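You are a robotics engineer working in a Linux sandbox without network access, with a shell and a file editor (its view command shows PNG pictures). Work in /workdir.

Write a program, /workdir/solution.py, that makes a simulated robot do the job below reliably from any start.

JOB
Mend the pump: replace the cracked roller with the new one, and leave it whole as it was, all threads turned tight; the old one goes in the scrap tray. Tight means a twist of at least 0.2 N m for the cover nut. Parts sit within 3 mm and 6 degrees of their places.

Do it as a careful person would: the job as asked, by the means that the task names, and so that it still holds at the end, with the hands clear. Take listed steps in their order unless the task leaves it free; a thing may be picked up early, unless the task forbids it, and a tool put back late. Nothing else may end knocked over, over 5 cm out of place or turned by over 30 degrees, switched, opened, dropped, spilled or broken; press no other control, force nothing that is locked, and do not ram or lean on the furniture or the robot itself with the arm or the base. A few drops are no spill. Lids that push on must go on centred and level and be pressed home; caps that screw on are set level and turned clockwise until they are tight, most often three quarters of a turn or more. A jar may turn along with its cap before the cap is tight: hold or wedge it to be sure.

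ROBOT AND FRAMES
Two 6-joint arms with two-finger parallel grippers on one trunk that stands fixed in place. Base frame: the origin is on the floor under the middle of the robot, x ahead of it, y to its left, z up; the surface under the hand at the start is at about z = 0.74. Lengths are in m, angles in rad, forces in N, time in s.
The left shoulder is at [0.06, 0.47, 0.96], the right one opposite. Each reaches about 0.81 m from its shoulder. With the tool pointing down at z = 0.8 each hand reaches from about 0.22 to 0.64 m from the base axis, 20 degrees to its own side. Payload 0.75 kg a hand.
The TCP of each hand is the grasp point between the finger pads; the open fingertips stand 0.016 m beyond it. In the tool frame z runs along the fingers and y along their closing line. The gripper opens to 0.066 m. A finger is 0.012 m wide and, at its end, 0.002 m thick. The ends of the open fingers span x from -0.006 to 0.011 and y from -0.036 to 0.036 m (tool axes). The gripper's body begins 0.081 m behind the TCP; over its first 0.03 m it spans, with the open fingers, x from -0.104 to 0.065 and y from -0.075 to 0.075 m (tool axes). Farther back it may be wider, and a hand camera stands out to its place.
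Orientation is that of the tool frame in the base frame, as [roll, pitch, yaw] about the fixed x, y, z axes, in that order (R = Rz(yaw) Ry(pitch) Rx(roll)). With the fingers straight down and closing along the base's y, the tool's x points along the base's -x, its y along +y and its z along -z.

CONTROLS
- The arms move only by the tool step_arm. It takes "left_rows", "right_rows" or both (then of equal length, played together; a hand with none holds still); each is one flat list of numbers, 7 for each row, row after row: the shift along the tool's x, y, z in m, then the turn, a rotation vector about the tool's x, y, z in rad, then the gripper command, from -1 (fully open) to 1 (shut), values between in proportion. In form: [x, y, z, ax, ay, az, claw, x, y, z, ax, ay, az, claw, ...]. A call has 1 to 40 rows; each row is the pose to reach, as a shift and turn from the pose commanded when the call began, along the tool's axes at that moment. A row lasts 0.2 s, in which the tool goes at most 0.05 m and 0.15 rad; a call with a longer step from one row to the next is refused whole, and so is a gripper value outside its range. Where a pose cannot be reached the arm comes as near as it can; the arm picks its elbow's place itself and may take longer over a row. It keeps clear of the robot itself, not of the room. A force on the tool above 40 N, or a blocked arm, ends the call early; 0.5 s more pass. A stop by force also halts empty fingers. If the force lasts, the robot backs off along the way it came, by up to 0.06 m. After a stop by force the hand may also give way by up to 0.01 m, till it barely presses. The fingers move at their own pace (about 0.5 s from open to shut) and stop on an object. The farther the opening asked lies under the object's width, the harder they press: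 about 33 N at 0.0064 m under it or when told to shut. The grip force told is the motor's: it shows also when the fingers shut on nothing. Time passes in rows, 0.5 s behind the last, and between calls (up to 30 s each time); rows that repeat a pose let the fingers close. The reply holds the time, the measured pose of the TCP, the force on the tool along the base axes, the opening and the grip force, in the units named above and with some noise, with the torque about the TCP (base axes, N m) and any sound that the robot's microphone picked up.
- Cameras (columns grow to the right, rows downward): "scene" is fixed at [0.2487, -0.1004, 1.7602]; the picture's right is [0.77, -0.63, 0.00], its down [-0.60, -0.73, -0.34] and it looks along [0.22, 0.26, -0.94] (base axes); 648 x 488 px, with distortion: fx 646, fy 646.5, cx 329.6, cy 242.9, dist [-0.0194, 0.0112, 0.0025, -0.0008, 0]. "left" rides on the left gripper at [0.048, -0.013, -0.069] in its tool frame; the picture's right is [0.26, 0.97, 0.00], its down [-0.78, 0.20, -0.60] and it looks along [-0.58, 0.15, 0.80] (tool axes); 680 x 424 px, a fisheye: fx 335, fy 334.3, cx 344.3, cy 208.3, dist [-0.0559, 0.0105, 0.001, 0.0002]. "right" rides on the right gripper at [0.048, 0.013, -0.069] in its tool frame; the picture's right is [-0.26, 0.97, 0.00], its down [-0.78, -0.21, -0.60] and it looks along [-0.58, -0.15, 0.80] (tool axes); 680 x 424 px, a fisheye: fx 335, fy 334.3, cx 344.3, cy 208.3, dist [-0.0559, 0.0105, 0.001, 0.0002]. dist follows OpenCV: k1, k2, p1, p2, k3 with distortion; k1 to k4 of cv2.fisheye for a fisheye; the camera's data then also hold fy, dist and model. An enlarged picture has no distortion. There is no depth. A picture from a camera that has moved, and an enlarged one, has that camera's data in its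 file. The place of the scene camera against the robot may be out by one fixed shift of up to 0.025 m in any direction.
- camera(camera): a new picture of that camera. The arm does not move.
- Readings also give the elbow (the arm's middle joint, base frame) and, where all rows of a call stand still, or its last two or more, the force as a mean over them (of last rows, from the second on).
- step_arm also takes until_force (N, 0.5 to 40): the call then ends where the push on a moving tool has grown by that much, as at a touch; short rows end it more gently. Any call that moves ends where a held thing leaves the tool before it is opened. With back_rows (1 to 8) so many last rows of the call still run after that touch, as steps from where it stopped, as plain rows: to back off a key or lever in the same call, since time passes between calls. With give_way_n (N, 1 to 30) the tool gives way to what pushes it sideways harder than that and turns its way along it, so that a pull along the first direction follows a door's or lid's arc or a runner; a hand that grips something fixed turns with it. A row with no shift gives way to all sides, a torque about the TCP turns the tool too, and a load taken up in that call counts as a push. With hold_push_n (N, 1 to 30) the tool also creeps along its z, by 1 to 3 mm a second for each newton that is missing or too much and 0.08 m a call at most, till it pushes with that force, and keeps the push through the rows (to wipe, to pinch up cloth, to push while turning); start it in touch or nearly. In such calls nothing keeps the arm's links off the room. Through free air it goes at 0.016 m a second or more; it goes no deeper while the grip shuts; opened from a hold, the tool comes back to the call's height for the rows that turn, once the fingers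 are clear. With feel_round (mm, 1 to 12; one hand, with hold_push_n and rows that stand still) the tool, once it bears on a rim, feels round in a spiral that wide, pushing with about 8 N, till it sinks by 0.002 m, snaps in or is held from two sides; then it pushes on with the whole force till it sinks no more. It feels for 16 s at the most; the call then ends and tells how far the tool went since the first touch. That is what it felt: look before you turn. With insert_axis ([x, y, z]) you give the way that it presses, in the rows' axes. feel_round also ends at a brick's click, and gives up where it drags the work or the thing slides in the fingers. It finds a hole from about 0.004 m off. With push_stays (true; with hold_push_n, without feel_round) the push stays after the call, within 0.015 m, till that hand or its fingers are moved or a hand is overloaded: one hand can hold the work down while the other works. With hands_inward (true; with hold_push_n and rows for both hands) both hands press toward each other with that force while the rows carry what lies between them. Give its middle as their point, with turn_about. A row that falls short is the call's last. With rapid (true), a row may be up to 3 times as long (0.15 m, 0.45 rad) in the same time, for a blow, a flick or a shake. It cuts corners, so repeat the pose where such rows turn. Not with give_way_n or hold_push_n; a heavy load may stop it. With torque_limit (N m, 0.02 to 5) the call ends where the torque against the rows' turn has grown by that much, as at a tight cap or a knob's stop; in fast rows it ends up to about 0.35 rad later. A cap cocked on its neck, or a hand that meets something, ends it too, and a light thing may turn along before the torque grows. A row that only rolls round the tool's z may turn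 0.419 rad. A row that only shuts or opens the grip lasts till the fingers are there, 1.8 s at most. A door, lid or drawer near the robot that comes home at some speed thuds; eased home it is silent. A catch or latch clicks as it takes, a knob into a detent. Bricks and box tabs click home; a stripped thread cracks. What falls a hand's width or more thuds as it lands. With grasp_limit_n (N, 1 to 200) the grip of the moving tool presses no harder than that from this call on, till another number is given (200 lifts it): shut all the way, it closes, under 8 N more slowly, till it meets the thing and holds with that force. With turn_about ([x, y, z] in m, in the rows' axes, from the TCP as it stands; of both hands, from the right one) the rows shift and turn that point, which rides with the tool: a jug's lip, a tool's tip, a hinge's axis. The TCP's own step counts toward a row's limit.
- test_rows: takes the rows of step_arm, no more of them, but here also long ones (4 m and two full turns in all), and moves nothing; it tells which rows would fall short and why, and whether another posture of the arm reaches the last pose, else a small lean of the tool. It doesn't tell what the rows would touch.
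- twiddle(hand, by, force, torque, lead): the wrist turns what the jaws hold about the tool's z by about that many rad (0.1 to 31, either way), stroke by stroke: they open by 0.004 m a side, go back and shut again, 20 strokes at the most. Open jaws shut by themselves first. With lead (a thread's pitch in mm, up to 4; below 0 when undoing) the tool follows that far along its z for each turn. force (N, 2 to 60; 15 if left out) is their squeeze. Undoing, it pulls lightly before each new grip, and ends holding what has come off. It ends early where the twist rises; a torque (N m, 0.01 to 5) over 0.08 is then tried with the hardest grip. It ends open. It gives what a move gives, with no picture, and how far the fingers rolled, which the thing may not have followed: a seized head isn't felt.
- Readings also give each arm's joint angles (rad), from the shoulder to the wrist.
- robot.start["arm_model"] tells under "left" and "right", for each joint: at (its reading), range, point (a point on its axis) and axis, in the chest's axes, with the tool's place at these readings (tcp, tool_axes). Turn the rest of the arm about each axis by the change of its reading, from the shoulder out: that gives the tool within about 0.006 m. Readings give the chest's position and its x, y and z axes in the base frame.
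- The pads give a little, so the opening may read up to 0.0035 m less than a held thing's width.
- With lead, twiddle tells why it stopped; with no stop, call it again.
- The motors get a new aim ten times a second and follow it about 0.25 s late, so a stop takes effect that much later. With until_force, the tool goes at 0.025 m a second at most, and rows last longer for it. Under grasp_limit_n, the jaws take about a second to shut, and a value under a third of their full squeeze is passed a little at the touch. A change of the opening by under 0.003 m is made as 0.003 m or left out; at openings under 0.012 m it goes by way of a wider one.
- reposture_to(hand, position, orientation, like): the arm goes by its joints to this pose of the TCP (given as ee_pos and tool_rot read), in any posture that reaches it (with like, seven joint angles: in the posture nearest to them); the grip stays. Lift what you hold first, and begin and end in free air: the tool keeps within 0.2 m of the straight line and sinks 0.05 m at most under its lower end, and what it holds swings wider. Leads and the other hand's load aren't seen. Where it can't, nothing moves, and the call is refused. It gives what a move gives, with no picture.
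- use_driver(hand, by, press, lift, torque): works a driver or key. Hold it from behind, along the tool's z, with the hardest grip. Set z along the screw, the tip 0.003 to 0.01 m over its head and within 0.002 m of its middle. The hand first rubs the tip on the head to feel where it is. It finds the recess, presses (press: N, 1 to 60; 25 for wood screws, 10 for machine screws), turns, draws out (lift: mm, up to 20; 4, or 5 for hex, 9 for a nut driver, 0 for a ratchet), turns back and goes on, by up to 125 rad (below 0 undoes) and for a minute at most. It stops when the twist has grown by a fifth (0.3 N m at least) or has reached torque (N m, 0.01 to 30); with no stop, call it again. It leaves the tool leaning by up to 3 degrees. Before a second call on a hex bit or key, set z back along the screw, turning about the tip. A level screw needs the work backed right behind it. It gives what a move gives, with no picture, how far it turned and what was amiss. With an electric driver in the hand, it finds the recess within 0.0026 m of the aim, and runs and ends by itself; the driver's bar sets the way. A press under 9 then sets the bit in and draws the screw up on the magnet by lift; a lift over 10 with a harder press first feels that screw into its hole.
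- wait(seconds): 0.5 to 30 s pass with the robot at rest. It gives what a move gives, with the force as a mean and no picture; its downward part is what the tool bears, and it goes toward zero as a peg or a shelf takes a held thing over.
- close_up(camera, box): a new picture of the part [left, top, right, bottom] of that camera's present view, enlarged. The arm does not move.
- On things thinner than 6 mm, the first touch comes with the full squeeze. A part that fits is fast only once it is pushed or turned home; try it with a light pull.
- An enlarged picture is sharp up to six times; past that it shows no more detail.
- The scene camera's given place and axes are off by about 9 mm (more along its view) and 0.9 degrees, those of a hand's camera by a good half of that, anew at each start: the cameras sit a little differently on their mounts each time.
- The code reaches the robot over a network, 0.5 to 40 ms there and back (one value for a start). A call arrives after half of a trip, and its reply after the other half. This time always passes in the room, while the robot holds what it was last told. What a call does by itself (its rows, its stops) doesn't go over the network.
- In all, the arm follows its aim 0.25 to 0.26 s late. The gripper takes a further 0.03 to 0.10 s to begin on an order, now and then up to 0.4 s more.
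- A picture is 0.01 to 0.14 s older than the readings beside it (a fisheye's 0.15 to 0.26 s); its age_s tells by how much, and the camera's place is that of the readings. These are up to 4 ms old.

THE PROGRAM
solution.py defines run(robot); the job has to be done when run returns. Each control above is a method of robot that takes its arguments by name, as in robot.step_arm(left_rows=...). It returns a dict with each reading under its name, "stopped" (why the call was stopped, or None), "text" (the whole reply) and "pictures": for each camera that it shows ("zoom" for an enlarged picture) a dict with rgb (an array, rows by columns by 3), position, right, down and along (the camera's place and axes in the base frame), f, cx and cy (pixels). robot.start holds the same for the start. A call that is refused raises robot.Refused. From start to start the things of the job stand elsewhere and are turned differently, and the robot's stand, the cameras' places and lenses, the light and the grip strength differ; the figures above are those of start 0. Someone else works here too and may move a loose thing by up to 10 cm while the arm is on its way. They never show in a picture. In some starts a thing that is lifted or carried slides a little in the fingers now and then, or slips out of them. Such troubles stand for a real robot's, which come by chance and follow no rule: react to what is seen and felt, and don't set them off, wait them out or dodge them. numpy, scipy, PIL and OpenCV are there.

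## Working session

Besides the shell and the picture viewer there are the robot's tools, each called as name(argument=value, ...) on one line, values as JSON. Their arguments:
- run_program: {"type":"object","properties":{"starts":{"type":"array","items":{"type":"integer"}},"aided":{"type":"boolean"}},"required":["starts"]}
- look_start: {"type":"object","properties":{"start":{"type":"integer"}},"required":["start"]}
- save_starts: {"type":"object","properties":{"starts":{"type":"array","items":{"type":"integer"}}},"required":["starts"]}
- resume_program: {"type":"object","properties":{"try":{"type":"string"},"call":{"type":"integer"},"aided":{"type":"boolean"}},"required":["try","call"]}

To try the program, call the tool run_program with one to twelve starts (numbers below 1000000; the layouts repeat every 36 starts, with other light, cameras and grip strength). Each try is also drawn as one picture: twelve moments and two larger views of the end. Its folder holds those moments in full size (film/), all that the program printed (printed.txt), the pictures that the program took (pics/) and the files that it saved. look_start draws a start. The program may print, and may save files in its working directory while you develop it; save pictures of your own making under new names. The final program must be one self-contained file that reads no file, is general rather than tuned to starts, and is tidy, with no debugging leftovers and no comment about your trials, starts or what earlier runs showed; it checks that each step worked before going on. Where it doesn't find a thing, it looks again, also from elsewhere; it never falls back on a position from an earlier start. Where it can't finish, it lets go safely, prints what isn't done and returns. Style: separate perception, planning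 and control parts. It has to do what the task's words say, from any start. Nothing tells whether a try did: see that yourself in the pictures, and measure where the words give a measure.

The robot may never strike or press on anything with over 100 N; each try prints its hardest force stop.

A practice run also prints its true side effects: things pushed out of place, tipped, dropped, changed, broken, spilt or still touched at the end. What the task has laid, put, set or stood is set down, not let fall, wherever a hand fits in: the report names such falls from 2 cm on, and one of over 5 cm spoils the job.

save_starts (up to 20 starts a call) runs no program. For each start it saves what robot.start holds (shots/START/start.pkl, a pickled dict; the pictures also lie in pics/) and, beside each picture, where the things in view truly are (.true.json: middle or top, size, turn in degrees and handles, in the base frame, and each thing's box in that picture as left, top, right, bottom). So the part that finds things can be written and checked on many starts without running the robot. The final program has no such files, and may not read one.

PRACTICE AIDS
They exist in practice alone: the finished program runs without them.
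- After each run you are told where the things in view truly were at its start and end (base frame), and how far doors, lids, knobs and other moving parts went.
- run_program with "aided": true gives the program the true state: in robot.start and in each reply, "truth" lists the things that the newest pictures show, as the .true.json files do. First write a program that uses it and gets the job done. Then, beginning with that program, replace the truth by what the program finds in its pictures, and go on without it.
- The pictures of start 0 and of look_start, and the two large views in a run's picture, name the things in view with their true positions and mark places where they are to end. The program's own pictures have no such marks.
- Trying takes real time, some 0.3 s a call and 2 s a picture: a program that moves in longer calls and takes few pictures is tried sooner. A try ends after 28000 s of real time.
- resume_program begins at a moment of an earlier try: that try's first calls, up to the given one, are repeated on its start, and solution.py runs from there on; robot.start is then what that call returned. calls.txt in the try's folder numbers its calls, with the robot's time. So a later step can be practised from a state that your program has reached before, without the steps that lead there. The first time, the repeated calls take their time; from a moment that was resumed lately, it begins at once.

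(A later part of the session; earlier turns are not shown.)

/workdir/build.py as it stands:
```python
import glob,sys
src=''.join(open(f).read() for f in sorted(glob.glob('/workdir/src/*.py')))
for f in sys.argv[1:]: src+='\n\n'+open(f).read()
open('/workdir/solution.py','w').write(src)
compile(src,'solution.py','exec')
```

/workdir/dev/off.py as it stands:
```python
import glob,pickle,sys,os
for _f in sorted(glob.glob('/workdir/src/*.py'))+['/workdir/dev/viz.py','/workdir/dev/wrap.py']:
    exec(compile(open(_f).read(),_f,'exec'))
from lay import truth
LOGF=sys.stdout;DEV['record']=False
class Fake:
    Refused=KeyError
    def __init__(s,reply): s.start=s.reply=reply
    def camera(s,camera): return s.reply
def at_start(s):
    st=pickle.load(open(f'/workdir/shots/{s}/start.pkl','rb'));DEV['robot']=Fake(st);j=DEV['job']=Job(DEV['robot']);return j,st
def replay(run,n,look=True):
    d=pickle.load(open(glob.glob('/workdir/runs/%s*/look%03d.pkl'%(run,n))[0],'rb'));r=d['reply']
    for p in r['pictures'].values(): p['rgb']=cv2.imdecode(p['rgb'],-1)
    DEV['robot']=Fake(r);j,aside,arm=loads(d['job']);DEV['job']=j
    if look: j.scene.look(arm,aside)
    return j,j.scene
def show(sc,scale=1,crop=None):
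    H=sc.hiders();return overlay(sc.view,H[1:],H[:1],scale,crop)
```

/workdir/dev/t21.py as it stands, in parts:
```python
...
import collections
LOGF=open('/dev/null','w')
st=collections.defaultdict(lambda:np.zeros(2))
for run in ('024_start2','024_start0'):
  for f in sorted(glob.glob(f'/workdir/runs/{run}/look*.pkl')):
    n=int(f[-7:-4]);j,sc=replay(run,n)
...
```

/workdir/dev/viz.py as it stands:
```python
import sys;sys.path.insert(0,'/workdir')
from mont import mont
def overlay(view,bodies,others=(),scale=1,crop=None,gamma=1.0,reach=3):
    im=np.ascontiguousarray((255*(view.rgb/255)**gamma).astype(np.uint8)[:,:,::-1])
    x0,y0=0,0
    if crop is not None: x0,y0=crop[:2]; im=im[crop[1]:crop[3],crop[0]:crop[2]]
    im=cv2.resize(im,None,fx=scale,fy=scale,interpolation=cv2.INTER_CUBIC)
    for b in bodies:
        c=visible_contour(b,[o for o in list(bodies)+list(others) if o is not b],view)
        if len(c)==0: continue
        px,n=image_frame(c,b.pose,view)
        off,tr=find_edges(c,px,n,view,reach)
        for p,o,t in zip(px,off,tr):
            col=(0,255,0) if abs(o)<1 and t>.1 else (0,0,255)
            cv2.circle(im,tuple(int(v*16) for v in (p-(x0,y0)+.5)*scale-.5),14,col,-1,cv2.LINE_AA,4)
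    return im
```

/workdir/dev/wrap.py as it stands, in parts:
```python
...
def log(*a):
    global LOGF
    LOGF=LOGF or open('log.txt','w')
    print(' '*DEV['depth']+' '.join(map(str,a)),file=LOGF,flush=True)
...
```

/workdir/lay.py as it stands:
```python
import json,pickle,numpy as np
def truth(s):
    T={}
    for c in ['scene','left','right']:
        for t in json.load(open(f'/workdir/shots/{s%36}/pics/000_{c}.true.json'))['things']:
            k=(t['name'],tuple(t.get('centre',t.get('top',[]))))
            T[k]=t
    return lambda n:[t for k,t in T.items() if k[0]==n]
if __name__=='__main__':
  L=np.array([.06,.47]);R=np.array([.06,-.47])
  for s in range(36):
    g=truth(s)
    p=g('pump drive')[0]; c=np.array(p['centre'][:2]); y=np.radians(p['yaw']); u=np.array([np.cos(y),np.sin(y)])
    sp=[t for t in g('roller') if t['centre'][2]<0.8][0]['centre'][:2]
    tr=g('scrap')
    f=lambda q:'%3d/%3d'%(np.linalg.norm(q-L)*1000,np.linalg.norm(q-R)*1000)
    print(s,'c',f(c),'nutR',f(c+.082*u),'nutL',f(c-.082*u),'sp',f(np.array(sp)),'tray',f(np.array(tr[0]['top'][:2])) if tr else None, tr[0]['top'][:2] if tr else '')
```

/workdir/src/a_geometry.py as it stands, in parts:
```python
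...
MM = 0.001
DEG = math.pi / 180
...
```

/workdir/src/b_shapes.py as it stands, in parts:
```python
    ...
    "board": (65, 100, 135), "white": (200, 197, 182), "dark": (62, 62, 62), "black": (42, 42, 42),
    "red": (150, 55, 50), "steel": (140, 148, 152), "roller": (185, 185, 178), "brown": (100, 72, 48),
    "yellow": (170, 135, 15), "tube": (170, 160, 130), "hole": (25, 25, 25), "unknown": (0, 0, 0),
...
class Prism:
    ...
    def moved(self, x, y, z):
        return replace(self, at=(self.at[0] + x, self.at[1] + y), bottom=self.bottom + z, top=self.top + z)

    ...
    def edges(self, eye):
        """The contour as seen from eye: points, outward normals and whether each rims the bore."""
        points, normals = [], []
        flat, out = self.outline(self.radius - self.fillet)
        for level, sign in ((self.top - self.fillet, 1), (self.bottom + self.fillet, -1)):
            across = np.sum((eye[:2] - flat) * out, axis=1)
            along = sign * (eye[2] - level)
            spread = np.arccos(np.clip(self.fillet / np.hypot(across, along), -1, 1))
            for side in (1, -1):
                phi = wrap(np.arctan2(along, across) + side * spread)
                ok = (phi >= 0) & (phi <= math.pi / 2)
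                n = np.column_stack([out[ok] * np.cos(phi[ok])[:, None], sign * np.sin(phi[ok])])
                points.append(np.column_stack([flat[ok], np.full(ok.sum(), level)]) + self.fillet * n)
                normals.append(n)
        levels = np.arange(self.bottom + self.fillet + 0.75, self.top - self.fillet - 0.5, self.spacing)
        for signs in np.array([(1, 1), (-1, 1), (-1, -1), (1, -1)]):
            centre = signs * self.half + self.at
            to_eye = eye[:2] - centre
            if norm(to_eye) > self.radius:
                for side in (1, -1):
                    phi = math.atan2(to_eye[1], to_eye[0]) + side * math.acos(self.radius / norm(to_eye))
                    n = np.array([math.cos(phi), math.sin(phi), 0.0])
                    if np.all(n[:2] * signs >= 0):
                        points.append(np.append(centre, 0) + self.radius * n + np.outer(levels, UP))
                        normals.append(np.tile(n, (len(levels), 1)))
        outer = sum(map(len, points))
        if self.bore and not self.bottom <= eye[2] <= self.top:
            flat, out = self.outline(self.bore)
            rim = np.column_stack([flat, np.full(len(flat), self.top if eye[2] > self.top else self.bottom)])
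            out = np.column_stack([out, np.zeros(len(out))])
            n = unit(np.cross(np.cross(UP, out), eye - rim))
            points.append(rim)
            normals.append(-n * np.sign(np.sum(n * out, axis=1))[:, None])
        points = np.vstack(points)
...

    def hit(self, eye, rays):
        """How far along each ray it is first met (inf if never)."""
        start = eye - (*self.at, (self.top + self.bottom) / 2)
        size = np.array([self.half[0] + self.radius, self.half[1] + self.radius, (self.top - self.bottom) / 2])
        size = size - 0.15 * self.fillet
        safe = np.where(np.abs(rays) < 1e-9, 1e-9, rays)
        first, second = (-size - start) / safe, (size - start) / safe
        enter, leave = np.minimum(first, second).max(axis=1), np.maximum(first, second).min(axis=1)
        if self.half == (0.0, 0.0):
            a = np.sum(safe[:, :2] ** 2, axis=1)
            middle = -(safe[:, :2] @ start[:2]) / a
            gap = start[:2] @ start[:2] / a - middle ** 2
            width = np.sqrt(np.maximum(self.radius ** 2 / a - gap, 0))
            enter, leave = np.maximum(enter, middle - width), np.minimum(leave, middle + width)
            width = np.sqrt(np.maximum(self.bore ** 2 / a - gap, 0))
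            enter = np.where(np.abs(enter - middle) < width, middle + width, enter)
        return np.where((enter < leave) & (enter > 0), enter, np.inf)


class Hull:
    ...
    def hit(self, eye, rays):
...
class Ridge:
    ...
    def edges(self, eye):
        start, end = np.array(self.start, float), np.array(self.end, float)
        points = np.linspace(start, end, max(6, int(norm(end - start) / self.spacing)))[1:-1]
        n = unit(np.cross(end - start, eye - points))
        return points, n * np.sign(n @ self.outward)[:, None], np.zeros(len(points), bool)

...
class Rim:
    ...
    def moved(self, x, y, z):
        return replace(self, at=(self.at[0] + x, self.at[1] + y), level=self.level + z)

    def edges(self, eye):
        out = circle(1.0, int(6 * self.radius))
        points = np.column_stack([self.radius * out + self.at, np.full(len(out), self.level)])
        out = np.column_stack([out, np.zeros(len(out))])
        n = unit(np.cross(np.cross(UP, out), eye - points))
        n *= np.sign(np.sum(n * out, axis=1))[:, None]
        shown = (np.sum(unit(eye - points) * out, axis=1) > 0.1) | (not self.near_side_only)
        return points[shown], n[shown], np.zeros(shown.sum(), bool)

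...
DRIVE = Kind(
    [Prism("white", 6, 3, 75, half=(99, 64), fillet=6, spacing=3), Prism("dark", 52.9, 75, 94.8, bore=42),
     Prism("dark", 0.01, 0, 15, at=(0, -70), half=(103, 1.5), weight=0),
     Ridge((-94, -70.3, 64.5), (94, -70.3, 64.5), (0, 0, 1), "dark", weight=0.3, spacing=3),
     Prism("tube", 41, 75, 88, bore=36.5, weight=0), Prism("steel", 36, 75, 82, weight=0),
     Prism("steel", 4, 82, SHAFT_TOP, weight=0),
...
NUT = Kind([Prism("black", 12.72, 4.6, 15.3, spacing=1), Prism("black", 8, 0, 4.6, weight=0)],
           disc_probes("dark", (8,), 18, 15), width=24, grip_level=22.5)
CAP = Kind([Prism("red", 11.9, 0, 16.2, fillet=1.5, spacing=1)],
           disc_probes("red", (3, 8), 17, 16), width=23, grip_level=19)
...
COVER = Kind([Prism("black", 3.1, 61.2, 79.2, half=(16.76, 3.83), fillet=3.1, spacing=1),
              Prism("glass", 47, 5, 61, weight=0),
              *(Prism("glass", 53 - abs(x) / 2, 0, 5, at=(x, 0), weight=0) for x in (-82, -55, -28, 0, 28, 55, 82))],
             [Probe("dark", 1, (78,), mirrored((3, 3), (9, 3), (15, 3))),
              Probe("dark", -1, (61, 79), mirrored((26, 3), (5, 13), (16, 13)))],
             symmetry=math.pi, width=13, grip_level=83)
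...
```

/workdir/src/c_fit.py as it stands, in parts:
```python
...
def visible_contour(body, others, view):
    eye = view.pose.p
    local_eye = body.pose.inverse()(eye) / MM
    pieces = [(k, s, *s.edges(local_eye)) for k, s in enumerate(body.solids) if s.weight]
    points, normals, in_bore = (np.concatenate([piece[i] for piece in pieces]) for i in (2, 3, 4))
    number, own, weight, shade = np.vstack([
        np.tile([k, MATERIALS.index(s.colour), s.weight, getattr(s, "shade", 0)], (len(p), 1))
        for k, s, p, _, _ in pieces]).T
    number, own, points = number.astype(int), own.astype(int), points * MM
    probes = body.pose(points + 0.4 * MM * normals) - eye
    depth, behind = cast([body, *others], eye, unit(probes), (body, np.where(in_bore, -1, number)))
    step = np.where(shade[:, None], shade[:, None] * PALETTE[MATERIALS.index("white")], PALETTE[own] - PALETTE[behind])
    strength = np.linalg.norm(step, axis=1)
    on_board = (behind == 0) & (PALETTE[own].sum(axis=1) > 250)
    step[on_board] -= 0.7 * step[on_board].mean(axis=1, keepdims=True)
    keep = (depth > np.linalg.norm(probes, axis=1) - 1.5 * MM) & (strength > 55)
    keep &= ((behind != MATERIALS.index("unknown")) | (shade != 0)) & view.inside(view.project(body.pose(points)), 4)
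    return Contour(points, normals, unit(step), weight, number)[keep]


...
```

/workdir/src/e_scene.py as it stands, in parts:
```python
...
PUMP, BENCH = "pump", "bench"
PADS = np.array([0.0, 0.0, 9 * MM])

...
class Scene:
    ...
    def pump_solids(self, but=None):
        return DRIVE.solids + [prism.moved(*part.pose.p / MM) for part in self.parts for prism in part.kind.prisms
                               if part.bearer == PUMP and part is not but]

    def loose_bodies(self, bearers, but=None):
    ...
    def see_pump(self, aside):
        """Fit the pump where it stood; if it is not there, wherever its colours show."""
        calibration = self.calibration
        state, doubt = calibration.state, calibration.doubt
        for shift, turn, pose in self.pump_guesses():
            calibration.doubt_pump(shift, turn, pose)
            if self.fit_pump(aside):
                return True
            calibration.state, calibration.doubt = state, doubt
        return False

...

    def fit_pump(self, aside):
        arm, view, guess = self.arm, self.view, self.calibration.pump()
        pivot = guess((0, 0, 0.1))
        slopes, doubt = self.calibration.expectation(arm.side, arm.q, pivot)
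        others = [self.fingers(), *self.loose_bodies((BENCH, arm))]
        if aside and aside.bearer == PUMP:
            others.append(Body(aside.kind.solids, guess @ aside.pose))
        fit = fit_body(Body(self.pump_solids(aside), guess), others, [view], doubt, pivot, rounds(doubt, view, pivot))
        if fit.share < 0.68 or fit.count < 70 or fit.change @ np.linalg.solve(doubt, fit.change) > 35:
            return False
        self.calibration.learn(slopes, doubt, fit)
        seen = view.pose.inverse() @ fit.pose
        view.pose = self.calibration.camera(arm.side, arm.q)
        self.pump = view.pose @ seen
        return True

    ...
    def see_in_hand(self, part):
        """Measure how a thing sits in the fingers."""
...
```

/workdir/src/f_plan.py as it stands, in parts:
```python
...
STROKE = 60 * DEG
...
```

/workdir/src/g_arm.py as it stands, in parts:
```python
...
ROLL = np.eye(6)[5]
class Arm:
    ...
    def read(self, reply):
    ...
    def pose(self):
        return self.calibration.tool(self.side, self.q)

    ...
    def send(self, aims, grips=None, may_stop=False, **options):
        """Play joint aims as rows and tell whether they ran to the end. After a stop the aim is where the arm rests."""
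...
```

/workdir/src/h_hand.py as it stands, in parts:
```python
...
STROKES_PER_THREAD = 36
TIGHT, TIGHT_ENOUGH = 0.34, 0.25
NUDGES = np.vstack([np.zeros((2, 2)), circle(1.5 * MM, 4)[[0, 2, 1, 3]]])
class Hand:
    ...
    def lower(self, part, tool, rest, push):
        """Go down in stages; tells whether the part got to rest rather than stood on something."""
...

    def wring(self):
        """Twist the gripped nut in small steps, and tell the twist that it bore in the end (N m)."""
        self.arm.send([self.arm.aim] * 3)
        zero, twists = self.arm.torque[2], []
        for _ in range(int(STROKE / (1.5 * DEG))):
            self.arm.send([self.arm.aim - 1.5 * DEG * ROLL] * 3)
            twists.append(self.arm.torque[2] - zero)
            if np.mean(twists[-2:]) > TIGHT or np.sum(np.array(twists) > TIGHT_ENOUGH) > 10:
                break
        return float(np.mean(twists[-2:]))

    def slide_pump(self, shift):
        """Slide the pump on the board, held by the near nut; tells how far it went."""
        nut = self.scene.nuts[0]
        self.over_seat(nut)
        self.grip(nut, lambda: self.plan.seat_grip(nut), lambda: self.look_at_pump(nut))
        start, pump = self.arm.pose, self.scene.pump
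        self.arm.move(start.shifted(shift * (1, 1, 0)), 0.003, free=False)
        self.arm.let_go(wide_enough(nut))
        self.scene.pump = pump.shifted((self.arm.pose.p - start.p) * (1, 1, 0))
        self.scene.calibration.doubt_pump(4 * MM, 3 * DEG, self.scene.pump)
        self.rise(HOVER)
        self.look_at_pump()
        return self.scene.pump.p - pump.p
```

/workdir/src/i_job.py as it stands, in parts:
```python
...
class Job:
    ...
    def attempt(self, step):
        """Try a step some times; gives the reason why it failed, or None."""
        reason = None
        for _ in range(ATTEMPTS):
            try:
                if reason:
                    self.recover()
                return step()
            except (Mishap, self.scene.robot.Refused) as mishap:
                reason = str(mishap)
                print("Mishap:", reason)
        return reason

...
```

```bash
cd /workdir; python3 - <<'E'
p='src/b_shapes.py';s=open(p).read()
s=s.replace('''"""The contour as seen from eye: points, outward normals and whether each rims the bore."""''','''"""The outer contour as seen from eye: points and outward normals."""''')
a=s.index("        outer = sum(map(len, points))");b=s.index("    def hit(self, eye, rays):\n        \"\"\"How far")
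s=s[:a]+"        return np.vstack(points), np.vstack(normals)\n\n"+s[b:]
s=s.replace("[:, None], np.zeros(len(points), bool)","[:, None]").replace("n[shown], np.zeros(shown.sum(), bool)","n[shown]")
s=s.replace('"roller": (185, 185, 178)','"roller": (172, 172, 166)')
open(p,'w').write(s)
p='src/c_fit.py';s=open(p).read()
s=s.replace("points, normals, in_bore = (np.concatenate([piece[i] for piece in pieces]) for i in (2, 3, 4))","points, normals = (np.concatenate([piece[i] for piece in pieces]) for i in (2, 3))")
s=s.replace("for k, s, p, _, _ in pieces","for k, s, p, _ in pieces").replace("(body, np.where(in_bore, -1, number))","(body, number)")
open(p,'w').write(s)
p='src/e_scene.py';s=open(p).read()
s=s.replace('''        return DRIVE.solids + [prism.moved(*part.pose.p / MM) for part in self.parts for prism in part.kind.prisms
                               if part.bearer == PUMP and part is not but]
''','''        """The drive and what sits in it; the shiny parts, which have play, only hide things."""
        return DRIVE.solids + [replace(prism.moved(*part.pose.p / MM), weight=prism.weight * (part.kind in LANDMARKS))
                               for part in self.parts for prism in part.kind.prisms
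                               if part.bearer == PUMP and part is not but]
''')
s=s.replace('''PADS = np''','''LANDMARKS = (NUT, COVER, CAP)
PADS = np''')
s=s.replace("if self.fit_pump(aside):","if self.fit_pump(aside, 200 if pose else 60):")
s=s.replace("def fit_pump(self, aside):","def fit_pump(self, aside, least):")
s=s.replace("fit.share < 0.68 or fit.count < 70 or","fit.share < 0.68 or fit.count < least or")
open(p,'w').write(s)
E
cd dev; cat > t23.py <<'E'
from off import *
import io
LOGF=open('/dev/null','w')
for run in sys.argv[1:]:
  out=[]
  for f in sorted(glob.glob(f'/workdir/runs/{run}/look*.pkl')):
    n=int(f[-7:-4]);j,sc=replay(run,n)
    fit=DEV['fits'][0] if DEV['fits'] else None
    if fit and fit.count>50: out.append('%d:%.2f/%d'%(n,fit.share,fit.count)+('!' if len(DEV['fits'])>1 else ''))
  print(' '.join(out))
E
timeout 500 python3 t23.py 024_start2 | tail -1 & timeout 500 python3 t23.py 024_start0 | tail -1; wait; grep -A3 "wring" ../runs/024_start0/log.txt | cut -c1-120
```

```text
1:0.94/729 2:0.94/696 3:0.94/295 4:0.80/202 5:0.91/443 6:0.89/442 7:0.87/318 8:0.89/265 9:0.87/255 10:0.83/252 11:0.85/257 12:0.85/254 13:0.93/462 14:0.88/342 15:0.73/69 16:0.87/119 17:0.82/102 18:0.84/110 19:0.87/114 20:0.84/105 21:0.86/113 22:0.85/112 23:0.85/113 24:0.89/134 25:0.86/106 26:0.91/101 27:0.86/198 28:0.88/134 29:0.91/86 30:0.95/284 31:0.97/199 32:0.92/105 33:0.99/247 34:0.88/162 35:0.76/63 36:0.97/249 37:0.86/219 38:0.95/316 39:0.88/225 40:0.95/318 41:0.87/225 42:0.94/309 43:0.87/223 44:0.95/316 45:0.87/223 46:0.95/309
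1:0.97/567 2:0.90/657 3:0.93/565 4:0.95/479 5:0.96/346 6:0.87/262 7:0.88/270 8:0.87/270 9:0.88/275 10:0.86/273 11:0.91/457 12:0.97/374 14:0.90/157 15:0.84/117 16:0.84/123 17:0.85/127 18:0.83/125 19:0.84/127 20:0.85/126 21:0.88/156 22:0.86/124 24:0.90/250 25:0.87/182 27:0.95/312 28:0.94/241 30:0.96/283 31:0.83/196 33:0.96/296 34:0.98/261 35:0.95/190 36:0.89/77 37:0.95/297 38:0.99/459 39:0.95/101 41:0.98/107 44:0.98/295 45:1.00/279 46:0.87/201 47:0.96/328 48:0.97/281 49:0.92/183 50:0.97/297 51:0.98/275 52:0.97/271 53:0.92/214 56:0.95/227 57:0.93/228 58:0.93/256 61:0.94/240 62:0.94/236 63:0.93/282 64:1.00/60 66:0.85/234 67:0.90/206 68:0.92/216 70:0.97/323 71:0.97/315 74:0.93/194 75:0.89/140 76:0.87/124 77:0.84/169 78:0.83/166 79:0.98/352 80:0.90/164 81:0.89/162 82:0.86/178 83:0.82/157 84:0.94/162 85:0.86/133 87:0.96/425 88:0.97/430 89:0.96/377 90:0.85/159 91:0.86/163 92:0.86/160 93:0.86/156 94:0.86/153 95:0.96/397
 = wring -> 0.3450
 # look 84 True 1 0.80/214 d[-0.  -0.4  0.1] [ 0.  -0.   0.1]
 . fit right cover nut 1.00/74 d[-0.1  0.2  0.1] [-0.  -0.1 -0. ]
= offset_from_seat right cover nut -> [-0.1 -0.1  0.1] TRUE [ 82.   1. 100.] y122 t0 | est [ 82.  -0. 100.] y0 t0.0
--
 = wring -> 0.2950
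 # look 95 True 1 0.79/444 d[0.  0.1 0.1] [-0.1  0.1 -0.1]
 . fit left cover nut 1.00/47 d[-0.2  0.2  0.4] [ 0.  -0.1  0. ]
= offset_from_seat left cover nut -> [-0.2 -0.2  0.4] TRUE [-82.  -2. 100.] y56 t0 | est [-82.  -0. 100.] y0 t0.0
```

```bash
cd /workdir; python3 - <<'E'
p='src/h_hand.py';s=open(p).read()
a=s.index("    def wring(self):");b=s.index("    def slide_pump")
s=s[:a]+'''    def twist_after(self, turn):
        self.arm.send([self.arm.aim - turn * ROLL] * 3)
        return self.arm.torque[2]

    def wring(self):
        """Twist the gripped nut in small steps till it is tight or the twist grows no more; tells the twist (N m)."""
        zero, twists = np.mean([self.twist_after(0) for _ in range(4)]), []
        for _ in range(int(STROKE / (1.5 * DEG))):
            twists.append(self.twist_after(1.5 * DEG) - zero)
            twist = float(np.mean(twists[-3:]))
            if twist > TIGHT or len(twists) > 9 and TIGHT_ENOUGH < twist < np.mean(twists[-9:-6]) + 0.02:
                break
        return twist

'''+s[b:]
s=s.replace("TIGHT, TIGHT_ENOUGH = 0.34, 0.25","TIGHT, TIGHT_ENOUGH = 0.32, 0.24")
open(p,'w').write(s)
p='src/i_job.py';s=open(p).read()
s=s.replace('''                print("Mishap:", reason)\n''','')
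open(p,'w').write(s)
E
cat > sm.sh <<'E'
#!/bin/bash
# compact summary of a run call: sm.sh NNN
for d in /workdir/runs/$1_start*; do echo "== $(basename $d) $(tail -1 $d/log.txt | cut -c1-80)"; awk '/^STEP/{s=$2} /MISHAP|Traceback|Error|lower.*False|see_in_hand.*False|! t=/&&!/torque grew| pop | snap /{sub(/^ +/,"");sub(/; the commanded pose is now the measured one/,"");print "  ["s"] L"NR" "substr($0,1,150)} /= wring/{w=w" "$4} END{print "  wring"w}' $d/log.txt; done
E
chmod +x sm.sh; ./sm.sh 024 | tail -3; python3 build.py dev/wrap.py
```

```text
  [7] L199 MISHAP Mishap('the pump does not show') t=598
  [7] L205 MISHAP Mishap('the pump does not show') t=610
  wring
```

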